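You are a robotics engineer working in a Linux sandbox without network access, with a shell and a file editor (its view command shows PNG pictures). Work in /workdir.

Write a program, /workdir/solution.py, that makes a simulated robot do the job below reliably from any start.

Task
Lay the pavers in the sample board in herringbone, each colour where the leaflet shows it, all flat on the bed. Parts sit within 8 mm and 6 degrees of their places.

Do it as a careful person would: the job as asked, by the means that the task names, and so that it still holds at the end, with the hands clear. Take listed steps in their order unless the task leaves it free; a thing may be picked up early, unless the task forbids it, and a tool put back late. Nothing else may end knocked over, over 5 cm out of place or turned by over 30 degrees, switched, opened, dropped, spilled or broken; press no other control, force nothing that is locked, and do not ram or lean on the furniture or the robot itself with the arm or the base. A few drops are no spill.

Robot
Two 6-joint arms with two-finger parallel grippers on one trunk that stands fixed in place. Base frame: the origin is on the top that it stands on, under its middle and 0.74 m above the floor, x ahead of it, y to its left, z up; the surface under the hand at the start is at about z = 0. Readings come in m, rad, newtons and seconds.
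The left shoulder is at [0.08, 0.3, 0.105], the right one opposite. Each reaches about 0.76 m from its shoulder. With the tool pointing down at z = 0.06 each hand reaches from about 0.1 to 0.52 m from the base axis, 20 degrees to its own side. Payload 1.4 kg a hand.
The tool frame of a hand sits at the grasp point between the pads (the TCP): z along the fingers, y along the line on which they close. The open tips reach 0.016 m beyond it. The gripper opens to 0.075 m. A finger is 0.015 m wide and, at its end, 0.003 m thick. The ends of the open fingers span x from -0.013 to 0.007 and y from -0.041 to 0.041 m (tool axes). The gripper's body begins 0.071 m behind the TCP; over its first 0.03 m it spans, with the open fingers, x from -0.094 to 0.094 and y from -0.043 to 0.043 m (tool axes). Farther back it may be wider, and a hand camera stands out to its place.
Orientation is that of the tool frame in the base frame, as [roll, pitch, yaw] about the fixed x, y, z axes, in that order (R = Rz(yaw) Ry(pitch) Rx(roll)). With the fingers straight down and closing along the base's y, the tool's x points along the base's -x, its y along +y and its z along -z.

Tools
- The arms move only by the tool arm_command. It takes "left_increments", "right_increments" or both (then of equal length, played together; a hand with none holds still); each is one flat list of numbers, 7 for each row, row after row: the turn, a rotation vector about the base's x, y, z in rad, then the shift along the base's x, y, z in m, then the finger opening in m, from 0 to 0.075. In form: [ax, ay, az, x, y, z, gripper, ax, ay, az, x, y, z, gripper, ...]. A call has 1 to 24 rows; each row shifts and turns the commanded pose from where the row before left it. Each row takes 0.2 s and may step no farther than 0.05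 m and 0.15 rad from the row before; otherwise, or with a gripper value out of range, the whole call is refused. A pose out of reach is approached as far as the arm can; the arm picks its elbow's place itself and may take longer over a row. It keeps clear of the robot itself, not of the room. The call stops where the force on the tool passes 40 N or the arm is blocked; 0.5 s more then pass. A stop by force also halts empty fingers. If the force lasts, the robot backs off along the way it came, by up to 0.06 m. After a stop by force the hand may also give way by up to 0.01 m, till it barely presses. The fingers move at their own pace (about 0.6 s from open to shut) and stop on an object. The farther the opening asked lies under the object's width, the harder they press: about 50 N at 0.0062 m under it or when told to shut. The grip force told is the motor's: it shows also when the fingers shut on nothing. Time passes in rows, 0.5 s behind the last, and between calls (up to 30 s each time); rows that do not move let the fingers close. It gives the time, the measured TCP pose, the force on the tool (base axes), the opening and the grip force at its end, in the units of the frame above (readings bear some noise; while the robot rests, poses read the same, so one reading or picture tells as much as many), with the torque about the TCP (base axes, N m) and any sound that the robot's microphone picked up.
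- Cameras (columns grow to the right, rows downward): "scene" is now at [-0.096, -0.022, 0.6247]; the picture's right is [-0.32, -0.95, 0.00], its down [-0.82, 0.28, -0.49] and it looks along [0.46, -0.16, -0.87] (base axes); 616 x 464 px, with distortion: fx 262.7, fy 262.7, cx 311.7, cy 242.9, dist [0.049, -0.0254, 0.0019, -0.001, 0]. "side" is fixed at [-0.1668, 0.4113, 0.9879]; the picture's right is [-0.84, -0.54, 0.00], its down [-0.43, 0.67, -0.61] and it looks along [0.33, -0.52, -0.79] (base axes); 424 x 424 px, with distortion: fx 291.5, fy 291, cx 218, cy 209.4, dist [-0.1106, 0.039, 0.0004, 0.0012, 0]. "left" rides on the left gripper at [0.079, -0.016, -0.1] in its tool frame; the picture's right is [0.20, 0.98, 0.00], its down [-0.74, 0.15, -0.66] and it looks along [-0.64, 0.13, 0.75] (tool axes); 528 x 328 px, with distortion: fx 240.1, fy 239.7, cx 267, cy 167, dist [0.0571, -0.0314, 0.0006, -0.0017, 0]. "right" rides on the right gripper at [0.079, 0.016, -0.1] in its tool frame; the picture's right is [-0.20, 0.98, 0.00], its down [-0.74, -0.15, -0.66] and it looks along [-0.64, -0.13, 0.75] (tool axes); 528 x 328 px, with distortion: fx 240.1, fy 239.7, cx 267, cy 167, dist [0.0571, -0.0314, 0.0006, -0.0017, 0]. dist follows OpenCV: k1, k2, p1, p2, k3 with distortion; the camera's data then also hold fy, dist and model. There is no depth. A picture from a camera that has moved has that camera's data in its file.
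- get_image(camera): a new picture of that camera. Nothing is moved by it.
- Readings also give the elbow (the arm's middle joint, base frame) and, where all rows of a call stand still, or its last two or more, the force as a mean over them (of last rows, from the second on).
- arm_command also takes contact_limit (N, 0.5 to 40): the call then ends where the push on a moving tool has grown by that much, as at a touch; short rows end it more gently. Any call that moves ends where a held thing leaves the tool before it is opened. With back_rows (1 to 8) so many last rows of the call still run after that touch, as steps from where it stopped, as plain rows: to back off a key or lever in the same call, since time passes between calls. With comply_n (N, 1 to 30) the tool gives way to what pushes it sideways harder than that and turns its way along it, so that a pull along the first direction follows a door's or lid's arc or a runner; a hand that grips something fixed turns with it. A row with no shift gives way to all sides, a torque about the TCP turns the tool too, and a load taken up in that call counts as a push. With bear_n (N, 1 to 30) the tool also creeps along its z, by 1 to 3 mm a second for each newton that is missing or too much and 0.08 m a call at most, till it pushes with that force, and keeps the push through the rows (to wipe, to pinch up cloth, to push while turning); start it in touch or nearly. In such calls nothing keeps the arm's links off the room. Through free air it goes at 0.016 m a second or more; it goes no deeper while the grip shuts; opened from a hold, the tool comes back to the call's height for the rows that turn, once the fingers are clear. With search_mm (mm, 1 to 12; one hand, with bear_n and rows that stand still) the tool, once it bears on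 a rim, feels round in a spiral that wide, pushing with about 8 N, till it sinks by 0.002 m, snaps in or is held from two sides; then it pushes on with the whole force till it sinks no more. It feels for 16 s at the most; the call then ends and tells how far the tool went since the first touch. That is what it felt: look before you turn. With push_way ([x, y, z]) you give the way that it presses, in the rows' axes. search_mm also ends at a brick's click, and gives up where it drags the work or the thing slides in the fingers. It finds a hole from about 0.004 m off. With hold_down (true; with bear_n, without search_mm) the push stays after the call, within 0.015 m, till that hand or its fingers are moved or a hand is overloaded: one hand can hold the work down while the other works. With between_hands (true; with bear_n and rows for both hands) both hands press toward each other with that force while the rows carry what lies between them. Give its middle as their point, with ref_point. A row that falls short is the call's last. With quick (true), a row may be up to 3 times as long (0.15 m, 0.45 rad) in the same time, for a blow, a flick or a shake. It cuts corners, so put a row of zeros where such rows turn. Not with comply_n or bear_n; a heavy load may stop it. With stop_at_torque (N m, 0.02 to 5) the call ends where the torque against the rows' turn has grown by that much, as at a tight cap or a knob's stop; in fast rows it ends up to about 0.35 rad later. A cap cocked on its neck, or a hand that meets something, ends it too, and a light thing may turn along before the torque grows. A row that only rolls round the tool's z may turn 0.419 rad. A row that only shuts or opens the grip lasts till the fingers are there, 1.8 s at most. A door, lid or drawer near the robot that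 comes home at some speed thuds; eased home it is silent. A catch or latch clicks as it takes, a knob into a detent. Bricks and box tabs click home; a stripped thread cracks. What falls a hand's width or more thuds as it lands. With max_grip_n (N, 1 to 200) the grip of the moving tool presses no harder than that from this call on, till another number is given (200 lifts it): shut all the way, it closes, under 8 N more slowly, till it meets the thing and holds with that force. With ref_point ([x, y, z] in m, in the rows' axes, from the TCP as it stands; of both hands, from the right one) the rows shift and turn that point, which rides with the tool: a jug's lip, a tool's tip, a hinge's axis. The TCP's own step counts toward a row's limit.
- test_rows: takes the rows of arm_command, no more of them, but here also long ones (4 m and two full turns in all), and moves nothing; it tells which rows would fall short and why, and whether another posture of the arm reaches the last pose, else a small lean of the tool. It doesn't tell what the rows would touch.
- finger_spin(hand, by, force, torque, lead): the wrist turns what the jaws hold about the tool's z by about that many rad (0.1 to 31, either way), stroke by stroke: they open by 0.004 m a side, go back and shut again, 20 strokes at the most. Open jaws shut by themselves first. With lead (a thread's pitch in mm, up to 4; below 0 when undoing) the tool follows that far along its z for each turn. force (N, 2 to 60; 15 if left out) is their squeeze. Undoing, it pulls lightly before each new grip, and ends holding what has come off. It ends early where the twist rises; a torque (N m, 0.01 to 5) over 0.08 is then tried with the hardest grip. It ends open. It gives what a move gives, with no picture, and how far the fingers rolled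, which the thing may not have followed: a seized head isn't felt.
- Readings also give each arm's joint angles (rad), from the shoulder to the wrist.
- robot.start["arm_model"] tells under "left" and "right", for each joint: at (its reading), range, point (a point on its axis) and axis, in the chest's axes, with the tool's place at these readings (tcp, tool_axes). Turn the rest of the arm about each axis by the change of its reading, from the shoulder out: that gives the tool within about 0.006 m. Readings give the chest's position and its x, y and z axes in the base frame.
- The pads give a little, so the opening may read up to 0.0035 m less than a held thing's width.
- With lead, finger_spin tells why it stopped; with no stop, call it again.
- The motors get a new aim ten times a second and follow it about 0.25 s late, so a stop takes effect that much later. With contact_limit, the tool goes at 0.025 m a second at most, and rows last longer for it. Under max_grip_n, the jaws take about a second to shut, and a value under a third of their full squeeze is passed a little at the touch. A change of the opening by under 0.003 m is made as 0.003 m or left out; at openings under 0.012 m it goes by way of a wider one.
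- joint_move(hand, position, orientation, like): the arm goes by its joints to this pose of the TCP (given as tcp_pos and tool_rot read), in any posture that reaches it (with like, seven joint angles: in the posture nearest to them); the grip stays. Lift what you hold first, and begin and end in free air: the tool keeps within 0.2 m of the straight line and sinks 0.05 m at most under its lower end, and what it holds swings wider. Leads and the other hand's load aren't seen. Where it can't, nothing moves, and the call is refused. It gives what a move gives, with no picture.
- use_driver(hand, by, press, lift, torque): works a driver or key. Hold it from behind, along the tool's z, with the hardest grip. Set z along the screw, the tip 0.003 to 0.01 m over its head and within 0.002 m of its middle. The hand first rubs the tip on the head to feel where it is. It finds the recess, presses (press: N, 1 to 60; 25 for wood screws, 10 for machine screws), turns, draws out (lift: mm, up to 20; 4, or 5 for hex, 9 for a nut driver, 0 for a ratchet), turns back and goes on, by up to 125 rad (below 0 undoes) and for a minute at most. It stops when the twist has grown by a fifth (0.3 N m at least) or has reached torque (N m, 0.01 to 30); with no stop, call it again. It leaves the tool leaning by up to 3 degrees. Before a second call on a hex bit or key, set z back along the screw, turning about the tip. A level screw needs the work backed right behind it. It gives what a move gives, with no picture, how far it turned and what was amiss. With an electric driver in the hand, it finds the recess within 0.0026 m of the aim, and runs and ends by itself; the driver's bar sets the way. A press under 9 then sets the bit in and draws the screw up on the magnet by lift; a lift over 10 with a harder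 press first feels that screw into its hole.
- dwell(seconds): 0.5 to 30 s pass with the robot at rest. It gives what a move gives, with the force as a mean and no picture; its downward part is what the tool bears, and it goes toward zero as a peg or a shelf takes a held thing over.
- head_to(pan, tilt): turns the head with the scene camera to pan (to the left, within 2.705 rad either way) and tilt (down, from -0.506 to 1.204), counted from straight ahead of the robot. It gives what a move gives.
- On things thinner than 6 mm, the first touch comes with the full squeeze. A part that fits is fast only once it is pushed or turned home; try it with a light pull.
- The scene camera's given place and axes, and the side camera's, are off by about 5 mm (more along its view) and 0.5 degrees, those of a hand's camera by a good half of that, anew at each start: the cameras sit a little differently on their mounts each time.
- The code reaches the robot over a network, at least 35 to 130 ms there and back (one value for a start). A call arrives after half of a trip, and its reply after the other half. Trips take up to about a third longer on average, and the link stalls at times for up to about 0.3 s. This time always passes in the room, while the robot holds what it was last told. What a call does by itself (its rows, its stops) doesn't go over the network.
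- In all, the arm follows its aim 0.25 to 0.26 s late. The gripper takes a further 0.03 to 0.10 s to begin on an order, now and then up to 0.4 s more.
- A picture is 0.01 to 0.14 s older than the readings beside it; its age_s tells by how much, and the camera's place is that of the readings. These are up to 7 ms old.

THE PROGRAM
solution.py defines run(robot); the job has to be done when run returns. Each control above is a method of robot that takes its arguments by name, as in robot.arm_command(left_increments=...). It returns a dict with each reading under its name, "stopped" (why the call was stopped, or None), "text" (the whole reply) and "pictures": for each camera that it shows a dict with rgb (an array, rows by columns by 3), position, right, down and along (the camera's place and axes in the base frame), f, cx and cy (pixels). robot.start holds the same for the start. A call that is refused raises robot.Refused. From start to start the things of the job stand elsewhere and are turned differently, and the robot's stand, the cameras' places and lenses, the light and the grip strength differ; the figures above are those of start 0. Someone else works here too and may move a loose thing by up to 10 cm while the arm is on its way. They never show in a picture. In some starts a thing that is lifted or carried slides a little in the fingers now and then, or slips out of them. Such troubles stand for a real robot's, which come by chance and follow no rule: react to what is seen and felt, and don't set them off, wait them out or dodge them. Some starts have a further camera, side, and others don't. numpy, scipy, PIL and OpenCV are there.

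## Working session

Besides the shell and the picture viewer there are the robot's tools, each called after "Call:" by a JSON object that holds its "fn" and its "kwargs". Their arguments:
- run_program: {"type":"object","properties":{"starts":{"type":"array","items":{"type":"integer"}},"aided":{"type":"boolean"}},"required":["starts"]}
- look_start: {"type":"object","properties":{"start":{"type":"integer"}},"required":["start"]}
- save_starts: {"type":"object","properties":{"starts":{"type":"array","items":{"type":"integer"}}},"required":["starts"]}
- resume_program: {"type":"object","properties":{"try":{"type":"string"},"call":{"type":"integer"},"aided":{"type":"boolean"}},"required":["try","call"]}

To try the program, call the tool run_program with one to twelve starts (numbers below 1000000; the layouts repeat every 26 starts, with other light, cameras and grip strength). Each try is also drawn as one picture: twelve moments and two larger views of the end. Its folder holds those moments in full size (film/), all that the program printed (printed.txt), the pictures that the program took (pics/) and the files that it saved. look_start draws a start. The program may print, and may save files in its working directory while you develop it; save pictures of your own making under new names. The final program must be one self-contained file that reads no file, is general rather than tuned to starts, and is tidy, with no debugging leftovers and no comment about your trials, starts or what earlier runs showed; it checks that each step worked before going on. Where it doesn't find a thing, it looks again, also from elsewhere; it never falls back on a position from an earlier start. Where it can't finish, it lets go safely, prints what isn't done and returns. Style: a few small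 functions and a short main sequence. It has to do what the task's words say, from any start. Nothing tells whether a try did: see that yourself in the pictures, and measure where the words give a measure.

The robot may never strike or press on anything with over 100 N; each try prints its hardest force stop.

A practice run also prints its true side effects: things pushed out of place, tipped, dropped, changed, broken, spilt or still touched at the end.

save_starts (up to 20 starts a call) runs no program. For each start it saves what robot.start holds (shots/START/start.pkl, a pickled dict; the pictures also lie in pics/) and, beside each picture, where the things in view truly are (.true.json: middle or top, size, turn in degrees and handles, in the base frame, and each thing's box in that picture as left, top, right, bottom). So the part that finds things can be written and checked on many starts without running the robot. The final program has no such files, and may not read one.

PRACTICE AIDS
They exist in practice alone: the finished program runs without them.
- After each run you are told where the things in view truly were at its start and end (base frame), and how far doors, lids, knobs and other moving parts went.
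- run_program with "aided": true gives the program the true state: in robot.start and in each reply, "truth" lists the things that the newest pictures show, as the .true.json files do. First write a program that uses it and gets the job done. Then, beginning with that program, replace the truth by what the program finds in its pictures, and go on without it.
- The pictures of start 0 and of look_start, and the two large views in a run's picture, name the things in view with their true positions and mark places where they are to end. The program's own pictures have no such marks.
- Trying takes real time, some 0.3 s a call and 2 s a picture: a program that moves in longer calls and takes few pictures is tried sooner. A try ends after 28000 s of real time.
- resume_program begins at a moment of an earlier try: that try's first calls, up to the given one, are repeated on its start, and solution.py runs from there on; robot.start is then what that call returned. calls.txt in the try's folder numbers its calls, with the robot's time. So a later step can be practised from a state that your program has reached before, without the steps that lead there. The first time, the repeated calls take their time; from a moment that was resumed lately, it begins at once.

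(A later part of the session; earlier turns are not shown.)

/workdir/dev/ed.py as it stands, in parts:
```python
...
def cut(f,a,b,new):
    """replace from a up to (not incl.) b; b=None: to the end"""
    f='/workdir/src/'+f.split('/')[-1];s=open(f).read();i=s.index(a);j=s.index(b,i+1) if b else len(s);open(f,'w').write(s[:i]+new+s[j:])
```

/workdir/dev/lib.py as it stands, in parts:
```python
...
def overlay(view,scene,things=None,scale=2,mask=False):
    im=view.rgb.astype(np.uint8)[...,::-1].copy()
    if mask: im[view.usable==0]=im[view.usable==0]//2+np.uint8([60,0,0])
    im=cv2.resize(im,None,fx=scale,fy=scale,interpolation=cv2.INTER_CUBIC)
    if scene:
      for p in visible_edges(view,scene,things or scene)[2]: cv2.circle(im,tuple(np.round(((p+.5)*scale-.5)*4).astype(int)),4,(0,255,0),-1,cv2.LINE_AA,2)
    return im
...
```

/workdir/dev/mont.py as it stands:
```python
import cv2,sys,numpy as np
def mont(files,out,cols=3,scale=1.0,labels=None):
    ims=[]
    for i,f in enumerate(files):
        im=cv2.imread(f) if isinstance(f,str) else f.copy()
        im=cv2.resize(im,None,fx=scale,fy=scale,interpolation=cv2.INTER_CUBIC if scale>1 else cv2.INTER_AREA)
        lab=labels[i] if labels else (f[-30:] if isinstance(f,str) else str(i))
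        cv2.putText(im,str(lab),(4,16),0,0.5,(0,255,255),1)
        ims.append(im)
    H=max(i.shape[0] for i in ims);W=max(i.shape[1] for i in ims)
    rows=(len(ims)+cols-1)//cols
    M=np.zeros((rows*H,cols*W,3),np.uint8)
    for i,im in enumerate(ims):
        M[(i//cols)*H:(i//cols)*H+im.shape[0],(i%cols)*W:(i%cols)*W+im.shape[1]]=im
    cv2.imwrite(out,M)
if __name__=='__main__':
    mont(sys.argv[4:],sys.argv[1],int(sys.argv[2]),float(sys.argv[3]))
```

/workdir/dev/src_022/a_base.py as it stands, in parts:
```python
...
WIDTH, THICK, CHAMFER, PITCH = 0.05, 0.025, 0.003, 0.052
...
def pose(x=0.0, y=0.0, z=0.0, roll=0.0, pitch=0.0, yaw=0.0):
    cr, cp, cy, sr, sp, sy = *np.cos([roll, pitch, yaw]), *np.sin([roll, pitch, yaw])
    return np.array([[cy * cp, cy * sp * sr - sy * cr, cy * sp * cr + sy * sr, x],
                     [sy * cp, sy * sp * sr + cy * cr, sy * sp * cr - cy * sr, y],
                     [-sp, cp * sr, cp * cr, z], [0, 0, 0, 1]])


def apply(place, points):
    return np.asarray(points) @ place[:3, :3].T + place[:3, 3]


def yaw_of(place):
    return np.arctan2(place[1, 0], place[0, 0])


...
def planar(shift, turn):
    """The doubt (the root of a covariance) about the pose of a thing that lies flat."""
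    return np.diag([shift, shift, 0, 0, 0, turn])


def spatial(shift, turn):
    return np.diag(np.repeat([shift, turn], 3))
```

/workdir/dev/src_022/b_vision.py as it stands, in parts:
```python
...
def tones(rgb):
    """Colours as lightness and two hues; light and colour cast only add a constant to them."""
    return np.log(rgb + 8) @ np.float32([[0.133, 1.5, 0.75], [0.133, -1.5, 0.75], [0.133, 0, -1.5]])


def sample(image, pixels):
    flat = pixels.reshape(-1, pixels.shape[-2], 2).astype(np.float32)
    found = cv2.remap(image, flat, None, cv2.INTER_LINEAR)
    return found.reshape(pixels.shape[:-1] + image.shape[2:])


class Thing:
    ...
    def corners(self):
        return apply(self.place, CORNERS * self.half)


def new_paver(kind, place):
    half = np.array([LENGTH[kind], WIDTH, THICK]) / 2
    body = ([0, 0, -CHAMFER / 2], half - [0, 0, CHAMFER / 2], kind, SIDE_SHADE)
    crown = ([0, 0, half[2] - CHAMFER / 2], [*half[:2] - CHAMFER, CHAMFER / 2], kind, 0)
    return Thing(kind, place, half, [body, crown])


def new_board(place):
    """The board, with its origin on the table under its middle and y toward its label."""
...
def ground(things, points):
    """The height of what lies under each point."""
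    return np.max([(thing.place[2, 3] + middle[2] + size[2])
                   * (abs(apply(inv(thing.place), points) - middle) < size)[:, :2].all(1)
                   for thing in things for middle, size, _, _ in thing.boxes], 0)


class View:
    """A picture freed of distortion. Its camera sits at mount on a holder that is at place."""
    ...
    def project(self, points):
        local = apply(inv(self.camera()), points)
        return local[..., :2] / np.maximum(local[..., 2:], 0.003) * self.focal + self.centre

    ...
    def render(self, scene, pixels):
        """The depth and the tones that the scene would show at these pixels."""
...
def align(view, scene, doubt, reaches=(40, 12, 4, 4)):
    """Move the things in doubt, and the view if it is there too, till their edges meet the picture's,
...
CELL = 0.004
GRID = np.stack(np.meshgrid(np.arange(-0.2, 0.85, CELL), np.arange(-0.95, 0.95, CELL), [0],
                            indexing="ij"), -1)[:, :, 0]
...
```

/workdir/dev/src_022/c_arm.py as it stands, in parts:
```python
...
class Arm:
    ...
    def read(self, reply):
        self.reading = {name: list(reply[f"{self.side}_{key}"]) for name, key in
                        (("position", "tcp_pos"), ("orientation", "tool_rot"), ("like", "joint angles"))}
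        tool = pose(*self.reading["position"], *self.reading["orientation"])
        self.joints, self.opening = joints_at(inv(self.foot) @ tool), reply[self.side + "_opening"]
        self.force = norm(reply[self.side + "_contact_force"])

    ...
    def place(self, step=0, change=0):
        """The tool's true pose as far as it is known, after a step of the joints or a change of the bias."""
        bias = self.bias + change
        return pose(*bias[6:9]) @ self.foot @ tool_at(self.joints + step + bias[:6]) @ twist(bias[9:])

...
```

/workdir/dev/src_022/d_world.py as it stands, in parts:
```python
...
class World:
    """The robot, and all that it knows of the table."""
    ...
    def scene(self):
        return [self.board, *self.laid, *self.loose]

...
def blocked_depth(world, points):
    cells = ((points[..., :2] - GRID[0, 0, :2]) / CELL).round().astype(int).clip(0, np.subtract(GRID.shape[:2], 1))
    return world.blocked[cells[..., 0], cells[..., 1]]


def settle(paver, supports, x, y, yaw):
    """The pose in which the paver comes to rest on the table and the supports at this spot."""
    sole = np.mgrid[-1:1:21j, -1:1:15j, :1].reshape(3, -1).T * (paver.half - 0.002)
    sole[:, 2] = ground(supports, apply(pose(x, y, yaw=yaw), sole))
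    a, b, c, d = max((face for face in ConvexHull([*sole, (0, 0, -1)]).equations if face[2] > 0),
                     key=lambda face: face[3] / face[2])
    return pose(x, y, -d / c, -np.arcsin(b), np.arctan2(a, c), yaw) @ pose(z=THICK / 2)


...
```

```bash
cd /workdir; cat src/z_debug.py dev/exp10.py dev/g0.py dev/lib.py dev/mk.sh
```

```text
# ================= development harness (not part of the final program)
import pickle,time,os,sys,traceback
np.set_printoptions(precision=1,suppress=True,linewidth=200,formatter={'float':lambda v:'%5.1f'%v})
_L=[];_O=[];_S={'n':0,'clock':0,'truth':[],'pic':0};_ev=[]
def _log(*a):
    _O.append('%4d %6.1f '%(_S['n'],_S['clock'])+' '.join(str(x) for x in a))
def _say(*a): _log('!!',*a);_ev.append('%d:'%_S['n']+' '.join(str(x) for x in a))
class _R:
    def __init__(s,r): s.r=r;s.start=r.start;s.Refused=r.Refused;_L.append(('start',{},r.start))
    def __getattr__(s,n):
        def f(**k):
            o=getattr(s.r,n)(**k);_S['n']+=1;_S['clock']=o.get('clock',_S['clock'])
            if o.get('truth'): _S['truth']=o['truth']
            if n=='test_rows': _log('  test',[str(v)[:100] for a,v in o.items() if 'short' in a])
            _L.append((n,k,{a:b for a,b in o.items() if a!='text'}))
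            if o.get('stopped'): _say('STOP',o['stopped'].split(':',1)[-1][:60])
            for a in o:
                if n!='test_rows' and ('reach' in a or 'short' in a) or 'sound' in a or 'heard' in a: _say(a[:10],str(o[a])[:120])
            return o
        return f
def _ov(view,scene,things):
    im=view.rgb.astype(np.uint8)[...,::-1].copy();im[view.usable==0]=im[view.usable==0]//4*3+np.uint8([30,0,0])
    im=cv2.resize(im,None,fx=2,fy=2,interpolation=cv2.INTER_CUBIC)
    try:
        for p in visible_edges(view,scene,things)[2]: cv2.circle(im,tuple(np.round(((p+.5)*2-.5)*4).astype(int)),4,(0,255,0),-1,cv2.LINE_AA,2)
    except Exception: pass
    return im
def _u(T): e=untwist(T);return np.r_[e[:3]*1e3,np.degrees(e[3:])]
_align=align
def align(view,scene,doubt,*a,**k):
    import copy
    p0={m:m.place for m in doubt};d0=dict(doubt);idx={id(t):i for i,t in enumerate(scene)}
    r=_align(view,scene,doubt,*a,**k)
    if not np.allclose(view.mount,np.eye(4)):
        th=list(r);_log('  align','cam' if view in doubt else 'held',_u(inv(p0[view if view in doubt else th[0]])@(view if view in doubt else th[0]).place),' '.join('%.2f'%x for x in r.values()),'sd',norm(doubt[view if view in doubt else th[0]],axis=1)*[1e3,1e3,1e3,57,57,57])
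        if a!=((4,),): cv2.imwrite('ov%04d%s.jpg'%(_S['n'],'c' if view in doubt else 'h'),_ov(view,scene,th),[1,80])
        _A.append(dict(n=_S['n'],mount=view.mount,place=p0.get(view,view.place),after=view.place,usable=np.packbits(view.usable),scene=[(t.kind,p0.get(t,t.place),d0.get(t),t.place) for t in scene],cam=d0.get(view),args=a))
    return r
_A=[]
def _wrap(name,pre=None,post=None,owner=None):
    g=globals();f=getattr(owner,name,None) if owner else g.get(name)
    if f is None: return
    def w(*a,**k):
        if pre: pre(*a,**k)
        r=f(*a,**k)
        if post: post(r,*a,**k)
        return r
    setattr(owner,name,w) if owner else g.__setitem__(name,w)
def _desc(t): return '%s(%.3f,%.3f,%.3f,%.0f)'%(t.kind,*t.place[:3,3],np.degrees(np.arctan2(t.place[1,0],t.place[0,0])))
def _post_survey(r,w,*a,**k):
    _say('survey',len(w.loose),'+',len(w.laid));_log(*[_desc(t) for t in w.scene() if t not in w.laid]);cv2.imwrite('clear%04d.png'%_S['n'],np.uint8(w.clear*255)[::-1,::-1])
_wrap('survey',post=_post_survey)
_wrap('fill',pre=lambda w,s:_log('==== FILL',len(w.laid)+1,s))
def _pre_pick(w,arm,p,g,*a): _log('pick',arm.side,_desc(p),'lean %.2f'%np.arcsin(g[0,2]*-1),'q',np.degrees(arm.joints_for(p.place@g)))
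_wrap('pick',pre=_pre_pick,post=lambda r,w,arm,*a:_log('picked hold',_u(inv(arm.hold)@pose(*TIP)@inv(DOWN)),'tips',np.median(arm.tip_shifts,0)*1e3 if arm.tip_shifts else None,'bias',np.degrees(arm.bias[:6]),arm.bias[6:9]*1e3) if r else _say('pick failed'))
_wrap('set_down',post=lambda r,*a:_log('relay') if r else _say('relay',r))
_wrap('push',pre=lambda w,arm,p,h,st,op:(_say('push'),_log('push',arm.side,_desc(p),'to',(p.place@pose(*st))[:2,3]*1e3,'tilt %.0f'%np.degrees(np.arccos(-h[2,2])),op,'q',np.degrees(arm.joints_for(p.place@h)))))
_wrap('clear_way',post=lambda r,*a:None if r else _log('refused'))
def _true(p):
    try:
        T=_S['truth'];t=min([t for t in T if 'paver' in t['name']],key=lambda t:norm(np.subtract(t['centre'],p.place[:3,3])));return 'true(%.3f,%.3f,%.3f,%.0f,tilt %d)'%(*t['centre'],t['yaw'],t['tilt'])
    except Exception: return ''
_wrap('feel_to',post=lambda r,w,arm,pt:(_h.update(felt=arm.tip()[2],F=_L[-2][2].get(arm.side+'_contact_force')),_log('  feel',np.array(pt)*1e3,'at',arm.tip()*1e3,_h['F'])))
_wrap('tamp',post=lambda r,w,arm,p:(_log('tamp',r,'%.1f'%((_h['felt']-LAID_TOP)*1e3),_h['F'],_true(p)),None if r else _say('HIGH %.1f'%((_h['felt']-LAID_TOP)*1e3))))
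_wrap('seated',post=lambda r,w,arm,p,s:(_log('laid',r,_laid(w),'miss %.1f'%(miss(p,w.board.place@s)*1e3)),None if r else _say('not seated')))
def _post_fallen(r,w,v,p,su,lo):
    p=new_paver(p.kind,r[1]);_log('fallen %.2f'%r[0],_desc(p),'tilt %.0f'%np.degrees(np.arccos(min(p.place[2,2],1))),_true(p),lo)
_wrap('find_fallen',post=_post_fallen)
_wrap('recover',post=lambda r,*a:_say('recover',r))
_wrap('nudge',pre=lambda *a:_say('nudge'))
_wrap('search',post=lambda r,w,k:_say('search',len(w.loose)))
_wrap('go',owner=Arm,post=lambda r,arm,pl,*a:_log('  go',r,'tip',apply(arm.place(),TIP)*1e3,'err',(apply(arm.place(),TIP)-apply(pl,TIP))*1e3,'F',_L[-1][2].get(arm.side+'_contact_force')))
def _post_lower(r,w,arm,aim,bottom,*a,**k):
    if not r: return _say('lower: lost',arm.opening)
    B=w.board.place;M=inv(B)@arm.held.place;A=inv(B)@aim;e=_u(M@inv(A));e[:2]=(M-A)[:2,3]*1e3;e[2]=(M[2,3]-THICK/2)*1e3
    _log('lower %.0f'%(bottom*1e3),'err',e,'miss %.1f'%(miss(arm.held,aim)*1e3),'aim',A[:2,3]*1e3,'lag',np.round((arm.command-arm.joints)*1e3).astype(int).tolist())
_h={}
_wrap('find_hold',pre=lambda w,arm,v:_h.update(h=arm.hold),post=lambda r,w,arm,v:None if arm.hold is _h['h'] else (_say if norm((inv(_h['h'])@arm.hold)[2,3])>.003 else _log)('slid',_u(inv(_h['h'])@arm.hold)[[2,4]]))
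_wrap('lower_to',post=_post_lower)
_wrap('insert',post=lambda r,*a:None if r else _say('insert',r))
def _nom(i): k,c,r=PATTERN[i][:3];return slot_of((k,c,r,0,0))
def _laid(w):
    out=[]
    for i,p in enumerate(w.laid):
        M=inv(w.board.place)@p.place;d=(M[:2,3]-_nom(i)[:2,3])*1e3;y=(np.degrees(np.arctan2(M[1,0],M[0,0]))+45)%90-45;out.append('%.1f,%.1f,%.1f'%(*d,y))
    return ' | '.join(out)
_wrap('lay',post=lambda r,w,*a:None if r else _say('lay failed'))
_run=run
def run(robot):
    t0=time.process_time()
    try: _run(_R(robot))
    except Exception: _say('CRASH',traceback.format_exc()[-900:])
    finally:
        open('trace.txt','w').write('\n'.join(_O)+'\n')
        for n,k,o in _L[1:]:
            if 'pictures' in o: o['pictures']={c:dict(p) for c,p in o['pictures'].items()}
        pickle.dump(_L,open('log.pkl','wb'));pickle.dump(_A,open('align.pkl','wb'))
        print('cpu %.0f;'%(time.process_time()-t0),'; '.join(e[:70] for e in _ev)[:900])

# ---- practice only: let pavers go over the board to exercise the recovery
_done=set();_insert=insert
def insert(world,arm,slot):
    n=len(world.laid)
    rnd=np.random.default_rng([n,int(abs(world.robot.start['left_tcp_pos'][0])*1e4)])
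    if n not in _done and rnd.random()<.4:
        _done.add(n);far=rnd.random()<.5
        d=rnd.normal(size=3)*([.035,.035,.25] if far else [.005,.005,.05])
        T=pose(*d[:2])@flat(world.board.place@slot,LAID_TOP+(.025 if far else .006))@pose(yaw=d[2])
        if arm.go(T@inv(arm.hold)):
            _say('DROP#%d'%(n+1),np.round(d*[1e3,1e3,57]).astype(int).tolist());arm.set_grip(OPEN)
    return _insert(world,arm,slot)
exec(open('dev/lib.py').read())
import re,glob
D=[]
for d in sorted(glob.glob('runs/02[1-3]_*'))+['runs/018_start13']:
    T=open(d+'/trace.txt').read().split('\n');F={}
    for l in T:
        m=re.match(r'\s*(\d+)\s+\S+ fallen (\S+) (\w+)\((.*?)\) tilt (\d+) true\((.*?),tilt (\d+)\) ?(\S*)',l)
        if m and int(m[1]) not in F and float(m[8] or 0)==0: F[int(m[1])]=m
    if not F: continue
    L=pickle.load(open(d+'/log.pkl','rb'));A=pickle.load(open(d+'/align.pkl','rb'));seen=set()
    for a in A:
        n=a['n']
        if n in F and a['cam'] is None and n not in seen and a['args']==((4,4),):
            seen.add(n);m=F[n];tr=np.array(m[6].split(','),float);est=np.array(m[4].split(','),float)
            if norm(tr[:2]-est[:2])>.06: continue
            if tr[2]<.015 and (len(D)%8 or n>1100): continue
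            c=sorted(f for f in glob.glob(d+'/clear*.png') if int(f[-8:-4])<n)[-1]
            D.append(dict(d=d[5:],n=n,pic=list(L[n][2]['pictures'].values())[0],a=a,kind=m[3],true=tr,tilt=int(m[7]),fit=float(m[2]),est=est,etilt=int(m[5]),clear=cv2.imread(c,0)[::-1,::-1]>0))
pickle.dump(D,open('/tmp/fallen.pkl','wb'));print(len(D))
for i,e in enumerate(D): print(i,e['d'],e['n'],e['kind'],'tilt',e['tilt'],e['etilt'],'z %.3f'%e['true'][2],'fit',e['fit'],'err %.0f'%(norm(e['true'][:3]-e['est'][:3])*1e3),end=' || ' if i%2==0 else '\n')
import sys,pickle,glob,time;sys.path.insert(0,'/workdir/dev')
for _f in sorted(glob.glob('/workdir/src/[a-y]_*.py')): exec(compile(open(_f).read(),_f,'exec'))
from mont import mont
from truth import truth,start
np.set_printoptions(precision=1,suppress=True,linewidth=200,formatter={'float':lambda v:'%5.1f'%v})
def overlay(view,scene,things=None,scale=2,mask=False):
    im=view.rgb.astype(np.uint8)[...,::-1].copy()
    if mask: im[view.usable==0]=im[view.usable==0]//2+np.uint8([60,0,0])
    im=cv2.resize(im,None,fx=scale,fy=scale,interpolation=cv2.INTER_CUBIC)
    if scene:
      for p in visible_edges(view,scene,things or scene)[2]: cv2.circle(im,tuple(np.round(((p+.5)*scale-.5)*4).astype(int)),4,(0,255,0),-1,cv2.LINE_AA,2)
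    return im
def true_board(T):
    t=[t for t in T if t['name']=='sample board'][0];return pose(*t['centre'][:2],yaw=np.radians(t['yaw']))@pose(y=-.0165)
#!/bin/bash
cd /workdir; cat src/[a-y]_*.py > solution.py; [ "$1" = clean ] || cat src/z_debug.py >> solution.py; python -m py_compile solution.py && wc -l solution.py
```

```bash
cd /workdir; ls -la /tmp/fallen.pkl; cat > dev/g1.py <<'E'
exec(open('dev/lib.py').read())
D=pickle.load(open('/tmp/fallen.pkl','rb'))
for i,e in enumerate(D): print(i,e['d'][4:],e['n'],e['kind'],'t',e['tilt'],e['etilt'],'z%.3f'%e['true'][2],'fit',e['fit'],'err %.0f'%(norm(e['true'][:3]-e['est'][:3])*1e3),end=' || ' if i%2==0 else '\n')
E
python dev/g1.py
```

```text
-rw-r--r-- 1 agent agent 75677944 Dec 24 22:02 /tmp/fallen.pkl
0 start0 36 buff t 0 0 z0.013 fit 0.58 err 2 || 1 start12 766 buff t 0 0 z0.025 fit 0.85 err 10
2 start12 795 buff t 0 0 z0.025 fit 0.72 err 10 || 3 start19 230 dark t 0 0 z0.025 fit 0.83 err 1
4 start19 252 dark t 0 0 z0.025 fit 0.89 err 0 || 5 start19 278 dark t 0 5 z0.025 fit 0.54 err 5
6 start19 282 dark t 0 8 z0.025 fit 0.58 err 7 || 7 start19 299 dark t 0 0 z0.025 fit 0.69 err 9
8 start19 320 dark t 0 0 z0.025 fit 0.79 err 2 || 9 start19 572 red t 17 15 z0.026 fit 0.9 err 1
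10 start21 716 dark t 0 0 z0.025 fit 0.79 err 3 || 11 start14 53 buff t 180 0 z0.025 fit 0.8 err 6
12 start14 225 dark t 0 0 z0.025 fit 0.87 err 6 || 13 start14 247 dark t 0 0 z0.025 fit 0.87 err 4
14 start14 280 buff t 0 0 z0.050 fit 0.87 err 6 || 15 start14 380 red t 18 22 z0.031 fit 0.8 err 5
16 start14 685 dark t 0 0 z0.013 fit 0.71 err 4 || 17 start14 720 dark t 0 0 z0.025 fit 0.78 err 4
18 start14 782 dark t 34 35 z0.043 fit 0.69 err 5 || 19 start14 1001 red t 23 27 z0.039 fit 0.71 err 7
20 start14 1029 red t 8 9 z0.032 fit 0.76 err 6 || 21 start14 1057 red t 0 0 z0.025 fit 0.76 err 7
22 start15 51 buff t 0 0 z0.025 fit 0.85 err 4 || 23 start15 73 buff t 0 0 z0.025 fit 0.68 err 6
24 start15 96 buff t 0 0 z0.025 fit 0.76 err 6 || 25 start15 250 buff t 0 25 z0.025 fit 0.59 err 9
26 start15 268 buff t 0 0 z0.025 fit 0.87 err 6 || 27 start15 398 red t 18 18 z0.039 fit 0.87 err 5
28 start15 420 red t 0 0 z0.025 fit 0.78 err 5 || 29 start15 441 red t 0 0 z0.025 fit 0.86 err 6
30 start15 583 red t 0 0 z0.025 fit 0.41 err 5 || 31 start15 586 red t 0 0 z0.025 fit 0.49 err 5
32 start15 589 red t 0 0 z0.025 fit 0.55 err 5 || 33 start15 625 dark t 16 15 z0.038 fit 0.88 err 5
34 start15 718 dark t 0 0 z0.025 fit 0.84 err 6 || 35 start15 840 buff t 0 0 z0.025 fit 0.78 err 6
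36 start16 186 dark t 8 7 z0.032 fit 0.87 err 5 || 37 start16 209 dark t 0 0 z0.025 fit 0.91 err 4
38 start16 334 red t 34 35 z0.035 fit 0.84 err 5 || 39 start16 356 red t 0 0 z0.025 fit 0.83 err 5
40 start16 377 red t 0 0 z0.025 fit 0.87 err 5 || 41 start16 451 red t 15 15 z0.037 fit 0.89 err 6
42 start16 692 dark t 0 0 z0.050 fit 0.89 err 4 || 43 start16 799 buff t 35 26 z0.041 fit 0.48 err 7
44 start16 802 buff t 35 11 z0.041 fit 0.33 err 7 || 45 start16 805 buff t 35 7 z0.041 fit 0.4 err 7
46 start22 103 dark t 0 0 z0.025 fit 0.84 err 4 || 47 start22 273 red t 15 15 z0.037 fit 0.85 err 4
48 start22 410 dark t 21 20 z0.032 fit 0.7 err 5 || 49 start22 678 dark t 0 0 z0.025 fit 0.75 err 5
50 start22 1056 red t 0 0 z0.050 fit 0.89 err 3 || 51 start24 93 dark t 0 0 z0.039 fit 0.84 err 10
52 start24 266 red t 0 0 z0.025 fit 0.77 err 7 || 53 start24 288 red t 0 0 z0.025 fit 0.88 err 7
54 start24 366 dark t 0 0 z0.039 fit 0.85 err 5 || 55 start24 389 dark t 0 12 z0.025 fit 0.75 err 7
56 start24 531 dark t 0 0 z0.025 fit 0.88 err 8 || 57 start3 55 buff t 90 0 z0.037 fit 0.0 err 54
58 start3 59 buff t 90 18 z0.037 fit 0.37 err 8 || 59 start3 62 buff t 90 12 z0.037 fit 0.28 err 7
60 start3 898 dark t 16 0 z0.026 fit 0.44 err 16 || 61 start3 1388 dark t 22 24 z0.030 fit 0.71 err 9
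62 start3 1410 dark t 27 22 z0.033 fit 0.57 err 11 || 63 start4 51 buff t 48 41 z0.033 fit 0.45 err 7
64 start4 55 buff t 48 42 z0.033 fit 0.49 err 8 || 65 start4 58 buff t 48 48 z0.033 fit 0.67 err 8
66 start4 147 dark t 0 0 z0.025 fit 0.87 err 6 || 67 start4 599 dark t 0 0 z0.025 fit 0.87 err 8
68 start4 620 dark t 0 0 z0.025 fit 0.91 err 7 || 69 start4 865 buff t 0 0 z0.025 fit 0.72 err 9
70 start4 888 buff t 0 0 z0.025 fit 0.69 err 9 || 71 start7 99 dark t 90 0 z0.025 fit 0.32 err 21
72 start7 102 dark t 90 0 z0.025 fit 0.34 err 20 || 73 start7 105 dark t 90 0 z0.025 fit 0.33 err 26
74 start7 344 red t 0 0 z0.050 fit 0.86 err 12 || 75 start7 417 dark t 0 0 z0.025 fit 0.9 err 13
76 start7 558 red t 0 17 z0.025 fit 0.65 err 12 || 77 start7 644 dark t 25 27 z0.044 fit 0.7 err 11
78 start7 666 dark t 0 0 z0.025 fit 0.89 err 12 || 79 start7 865 dark t 90 0 z0.025 fit 0.32 err 36
80 start7 868 dark t 90 0 z0.025 fit 0.38 err 45 || 81 start7 870 dark t 90 0 z0.025 fit 0.34 err 41
82 start7 975 dark t 90 0 z0.025 fit 0.26 err 22 || 83 start7 979 dark t 90 0 z0.025 fit 0.3 err 23
84 start7 982 dark t 90 0 z0.025 fit 0.29 err 25 || 85 start7 1195 dark t 90 0 z0.025 fit 0.46 err 29
86 start7 1199 dark t 90 0 z0.025 fit 0.43 err 27 || 87 start7 1202 dark t 90 0 z0.025 fit 0.64 err 29
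88 start7 1214 dark t 90 0 z0.025 fit 0.38 err 29 || 89 start7 1218 dark t 90 0 z0.025 fit 0.36 err 29
90 start7 1221 dark t 90 0 z0.025 fit 0.51 err 29 || 91 start7 1434 dark t 90 0 z0.025 fit 0.41 err 33
92 start7 1438 dark t 90 0 z0.025 fit 0.46 err 38 || 93 start7 1441 dark t 90 0 z0.025 fit 0.34 err 40
94 start7 1547 dark t 90 0 z0.025 fit 0.44 err 24 || 95 start7 1551 dark t 90 0 z0.025 fit 0.38 err 26
96 start7 1554 dark t 90 0 z0.025 fit 0.27 err 23 || 97 start7 1663 dark t 90 0 z0.025 fit 0.48 err 25
98 start7 1667 dark t 90 0 z0.025 fit 0.56 err 19 || 99 start7 1681 dark t 90 0 z0.025 fit 0.33 err 31
100 start7 1685 dark t 90 0 z0.025 fit 0.49 err 38 || 101 start7 1688 dark t 90 0 z0.025 fit 0.38 err 33
102 start7 1909 dark t 90 0 z0.025 fit 0.29 err 16 || 103 start7 1912 dark t 90 0 z0.025 fit 0.42 err 12
104 start7 1915 dark t 90 0 z0.025 fit 0.52 err 12 || 105 start7 2129 dark t 90 0 z0.025 fit 0.4 err 20
106 start7 2132 dark t 90 0 z0.025 fit 0.39 err 28 || 107 start7 2135 dark t 90 0 z0.025 fit 0.39 err 29
108 start7 2241 dark t 90 0 z0.025 fit 0.44 err 21 || 109 start7 2245 dark t 90 0 z0.025 fit 0.33 err 18
110 start7 2248 dark t 90 0 z0.025 fit 0.3 err 16 || 111 start13 841 buff t 169 10 z0.031 fit 0.82 err 3
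112 start13 912 red t 0 0 z0.013 fit 0.75 err 3 || 
```

```bash
cd /workdir; cp -r src dev/src_023; cat > dev/g2.py <<'E'
exec(open('dev/lib.py').read())
D=pickle.load(open('/tmp/fallen.pkl','rb'))
def case(i,seed=0):
    e=D[i];a=e['a'];v=View(e['pic']);v.mount=a['mount'];v.place=a['place'];v.usable=np.unpackbits(a['usable'])[:v.usable.size].reshape(v.usable.shape)
    w=World.__new__(World);w.laid=[];w.loose=[]
    for k,p,_,_ in a['scene'][:-1]:
        if k=='board': w.board=new_board(p)
        else:
            t=new_paver(k,p);(w.laid if abs(p[2,3]-.0245)<.001 else w.loose).append(t)
    w.clear=e['clear'];w.blocked=np.float32(ndimage.distance_transform_edt(~w.clear)*CELL)
    r=np.random.default_rng([i,seed])
    lost=new_paver(e['kind'],pose(*(e['true'][:2]+r.normal(size=2)*.015),.05,yaw=np.radians(e['true'][3])+r.normal()*.4))
    return e,v,w,lost
def show(v,w,kind,place,txt):
    p=new_paver(kind,place);im=overlay(v,w.scene()+[p],[p]);c=np.int32(v.project(place[None,:3,3])[0]*2)
    im=np.pad(im,((200,200),(200,200),(0,0)));c=np.clip(c,0,[1056,656]);im=im[c[1]+30:c[1]+370,c[0]:c[0]+400].copy()
    cv2.putText(im,txt,(3,15),0,.5,(255,255,0),1,cv2.LINE_AA);return im
E
cat > dev/g3.py <<'E'
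exec(open('dev/g2.py').read())
ims=[]
for i in (43,44,45,57,58,59,60,63,64,71,79,85,91,97,102,108):
    e,v,w,lost=case(i)
    ims.append(show(v,w,e['kind'],e['a']['scene'][-1][3],'%d tilt %d'%(i,e['tilt'])))
cv2.imwrite('/tmp/a.png',np.vstack([np.hstack(ims[k:k+4]) for k in range(0,16,4)]))
E
python dev/g3.py
```

```text
(no output)
```

View /tmp/a.png

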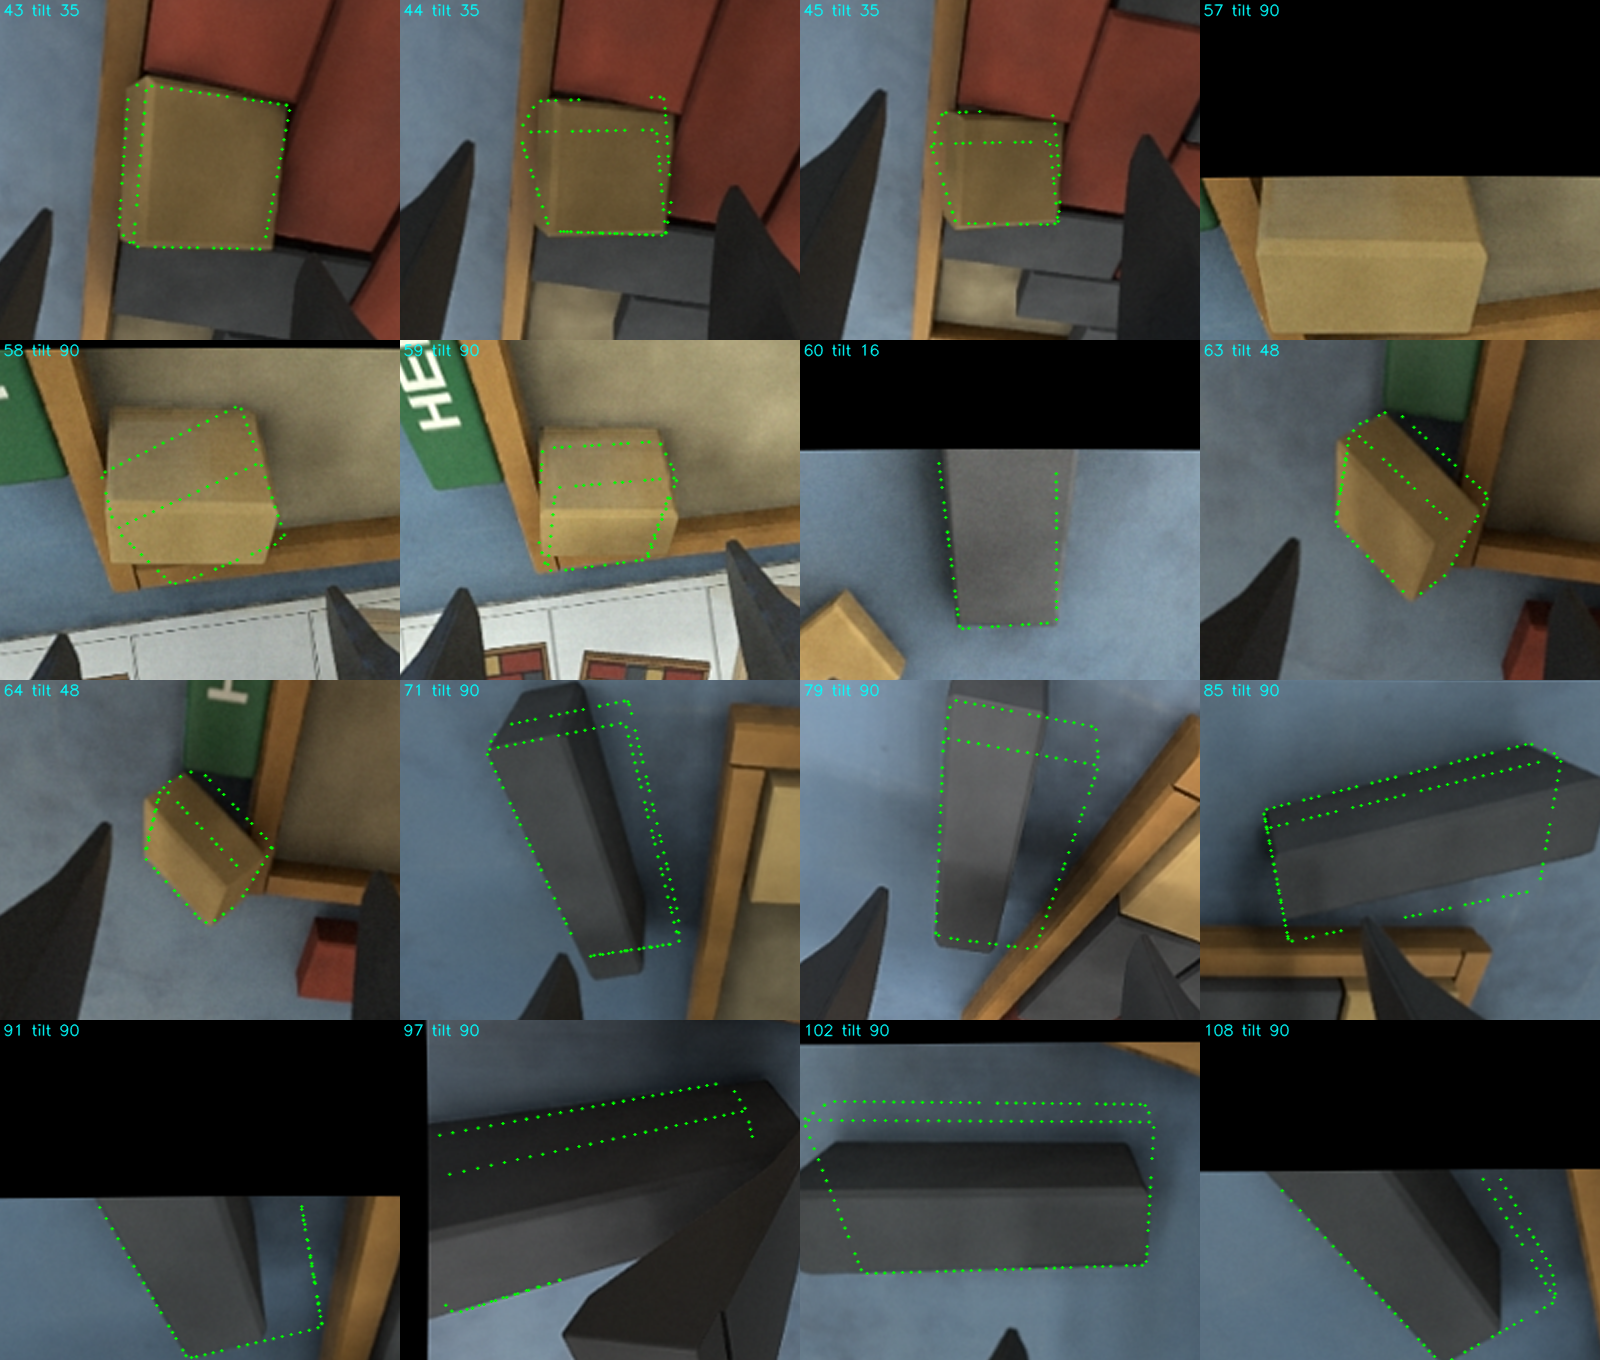

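```bash
cd /workdir; python - <<'E'
exec(open('dev/ed.py').read())
cut('d_world.py','def settle(paver','@@@END','''def settle(paver, supports, x, y, yaw, *tilt):
    """The pose in which the paver comes to rest on the table and the supports at this spot.
    It lies on its sole, or else keeps the given roll and pitch."""
    if tilt:
        points = apply(pose(x, y, 0, *tilt, yaw), paver.points)
        return pose(x, y, (ground(supports, points) - points[:, 2]).max(), *tilt, yaw)
    sole = np.mgrid[-1:1:21j, -1:1:15j, :1].reshape(3, -1).T * (paver.half - 0.002)
    sole[:, 2] = ground(supports, apply(pose(x, y, yaw=yaw), sole))
    a, b, c, d = max((face for face in ConvexHull([*sole, (0, 0, -1)]).equations if face[2] > 0),
                     key=lambda face: face[3] / face[2])
    return pose(x, y, -d / c, -np.arcsin(b), np.arctan2(a, c), yaw) @ pose(z=THICK / 2)


def tilt_of(place):
    return np.arccos(min(place[2, 2], 1))


def find_fallen(world, view, lost, supports, tilt, lowest):
    """Search around a paver's last place, with its middle above lowest, for the pose (see settle) that
    best explains the colours in the view. Gives how well the edges fit there, and the pose."""
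    scene, paver = world.scene(), new_paver(lost.kind, lost.place)
    pixels = view.project(GRID[norm(GRID - lost.place[:3, 3] * [1, 1, 0], axis=2) < 0.16] + [0, 0, THICK])
    pixels = pixels[sample(view.usable, pixels) > 0]
    if len(pixels) < 300:
        return 0, lost.place
    depth, expected = view.render(scene, pixels)
    seen = sample(tones(cv2.GaussianBlur(view.rgb, (0, 0), 1)), pixels)
    seen -= np.median(seen - expected, 0)
    unexplained = np.minimum(norm(seen - expected, axis=1), 0.5)

    def gain(spot):
        paver.place = settle(paver, supports, *spot)
        if paver.place[2, 3] < lowest or blocked_depth(world, paver.corners()).max() > 0.02:
            return -np.inf
        near, tone = view.render([paver], pixels)
        return (unexplained - np.minimum(norm(seen - tone, axis=1), 0.5)) @ (near < depth)

    random, spot = np.random.default_rng(0), np.r_[lost.place[:2, 3], yaw_of(lost.place), tilt]
    best, scale = [(gain(spot), spot)], [1, 1, 18, 18, 18][:len(spot)]
    for spread in np.geomspace(0.035, 0.0015, 5 + len(tilt)):
        spots = [best[k % len(best)][1] + random.normal(size=len(spot)) * spread * scale for k in range(300)]
        best = sorted(best + [(gain(spot), spot) for spot in spots], key=lambda pair: -pair[0])[:15]
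    paver.place = settle(paver, supports, *best[0][1])
    slant = 0.3 * min(tilt_of(paver.place), 0.6)
    fits = align(view, scene + [paver], {paver: planar(0.002, 0.04) + spatial(slant / 100, slant)}, (4, 4))
    return fits[paver], paver.place
''') if False else None
E
cat dev/ed.py
```

```text
def sub(f,a,b):
    f='/workdir/src/'+f.split('/')[-1];s=open(f).read();assert s.count(a)>=1,(f,a);open(f,'w').write(s.replace(a,b,1))
def cut(f,a,b,new):
    """replace from a up to (not incl.) b; b=None: to the end"""
    f='/workdir/src/'+f.split('/')[-1];s=open(f).read();i=s.index(a);j=s.index(b,i+1) if b else len(s);open(f,'w').write(s[:i]+new+s[j:])
```

```bash
cd /workdir; python - <<'E'
exec(open('dev/ed.py').read())
cut('d_world.py','def settle(paver',None,'''def settle(paver, supports, x, y, yaw, *tilt):
    """The pose in which the paver comes to rest on the table and the supports at this spot.
    It lies on its sole, or else keeps the given roll and pitch."""
    if tilt:
        points = apply(pose(x, y, 0, *tilt, yaw), paver.points)
        return pose(x, y, (ground(supports, points) - points[:, 2]).max(), *tilt, yaw)
    sole = np.mgrid[-1:1:21j, -1:1:15j, :1].reshape(3, -1).T * (paver.half - 0.002)
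    sole[:, 2] = ground(supports, apply(pose(x, y, yaw=yaw), sole))
    a, b, c, d = max((face for face in ConvexHull([*sole, (0, 0, -1)]).equations if face[2] > 0),
                     key=lambda face: face[3] / face[2])
    return pose(x, y, -d / c, -np.arcsin(b), np.arctan2(a, c), yaw) @ pose(z=THICK / 2)


def tilt_of(place):
    return np.arccos(min(place[2, 2], 1))


def find_fallen(world, view, lost, supports, tilt, lowest):
    """Search around a paver's last place, with its middle above lowest, for the pose (see settle) that
    best explains the colours in the view. Gives how well the edges fit there, and the pose."""
    scene, paver = world.scene(), new_paver(lost.kind, lost.place)
    pixels = view.project(GRID[norm(GRID - lost.place[:3, 3] * [1, 1, 0], axis=2) < 0.16] + [0, 0, THICK])
    pixels = pixels[sample(view.usable, pixels) > 0]
    if len(pixels) < 300:
        return 0, lost.place
    depth, expected = view.render(scene, pixels)
    seen = sample(tones(cv2.GaussianBlur(view.rgb, (0, 0), 1)), pixels)
    seen -= np.median(seen - expected, 0)
    unexplained = np.minimum(norm(seen - expected, axis=1), 0.5)

    def gain(spot):
        paver.place = settle(paver, supports, *spot)
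        if paver.place[2, 3] < lowest or blocked_depth(world, paver.corners()).max() > 0.02:
            return -np.inf
        near, tone = view.render([paver], pixels)
        return (unexplained - np.minimum(norm(seen - tone, axis=1), 0.5)) @ (near < depth)

    random, spot = np.random.default_rng(0), np.r_[lost.place[:2, 3], yaw_of(lost.place), tilt]
    best, scale = [(gain(spot), spot)], [1, 1, 18, 18, 18][:len(spot)]
    for spread in (0.035, 0.012, 0.006, 0.003, 0.0015):
        spots = [best[k % len(best)][1] + random.normal(size=len(spot)) * spread * scale for k in range(300)]
        best = sorted(best + [(gain(spot), spot) for spot in spots], key=lambda pair: -pair[0])[:15]
    paver.place = settle(paver, supports, *best[0][1])
    slant = 0.3 * min(tilt_of(paver.place), 0.6)
    fits = align(view, scene + [paver], {paver: planar(0.002, 0.04) + spatial(slant / 100, slant)}, (4, 4))
    return fits[paver], paver.place
''')
E
cat > dev/g4.py <<'E'
exec(open('dev/g2.py').read())
import multiprocessing as mp
def one(i):
    e,v,w,lost=case(i);out=[];t0=time.time()
    for tilt in ([],[0,0],[np.pi/2,0]):
        out.append(find_fallen(w,v,lost,w.scene(),tilt,0))
    f,p=max(out,key=lambda o:o[0])
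    s='%3d t%3d | '%(i,e['tilt'])+' | '.join('%.2f t%3d e%2.0f'%(f,np.degrees(tilt_of(p)),norm(p[:3,3]-e['true'][:3])*1e3) for f,p in out)+' %.0fs'%(time.time()-t0)
    return s,show(v,w,e['kind'],p,'%d tilt %d/%d fit %.2f'%(i,e['tilt'],np.degrees(tilt_of(p)),f))
I=[int(x) for x in sys.argv[1:]] or (43,44,45,57,58,59,60,63,64,71,79,85,91,97,102,108)
R=mp.Pool(2).map(one,I)
for s,_ in R: print(s)
ims=[r[1] for r in R];ims+=[ims[0]*0]*(-len(ims)%4)
cv2.imwrite('/tmp/a.png',np.vstack([np.hstack(ims[k:k+4]) for k in range(0,len(ims),4)]))
E
OMP_NUM_THREADS=1 python dev/g4.py
```

```text
 43 t 35 | 0.75 t 35 e 4 | 0.74 t 34 e 4 | 0.45 t101 e16 11s
 44 t 35 | 0.51 t  6 e 5 | 0.43 t 18 e11 | 0.59 t 88 e27 11s
 45 t 35 | 0.48 t  5 e 5 | 0.36 t 90 e12 | 0.44 t 95 e11 12s
 57 t 90 | 0.58 t 11 e 9 | 0.53 t 49 e 7 | 0.46 t 60 e 6 10s
 58 t 90 | 0.37 t 19 e 9 | 0.40 t 38 e 6 | 0.45 t152 e 9 11s
 59 t 90 | 0.40 t  0 e13 | 0.54 t 41 e 7 | 0.60 t134 e 8 12s
 60 t 16 | 0.62 t 15 e 9 | 0.60 t 20 e26 | 0.56 t 24 e21 11s
 63 t 48 | 0.50 t 45 e 7 | 0.87 t 48 e 8 | 0.50 t 98 e22 11s
 64 t 48 | 0.69 t 47 e 8 | 0.89 t 47 e 7 | 0.45 t 88 e25 12s
 71 t 90 | 0.31 t  0 e21 | 0.31 t 16 e19 | 0.86 t 89 e13 12s
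 79 t 90 | 0.33 t  0 e34 | 0.56 t 90 e50 | 0.75 t102 e23 11s
 85 t 90 | 0.43 t  0 e29 | 0.74 t 89 e14 | 0.54 t 94 e13 10s
 91 t 90 | 0.43 t  0 e33 | 0.53 t 67 e17 | 0.73 t 67 e13 9s
 97 t 90 | 0.45 t  0 e24 | 0.82 t 30 e24 | 0.79 t 90 e27 9s
102 t 90 | 0.23 t  0 e13 | 0.38 t 54 e18 | 0.75 t 87 e10 10s
108 t 90 | 0.45 t  0 e21 | 0.50 t 46 e24 | 0.61 t 87 e22 11s
```

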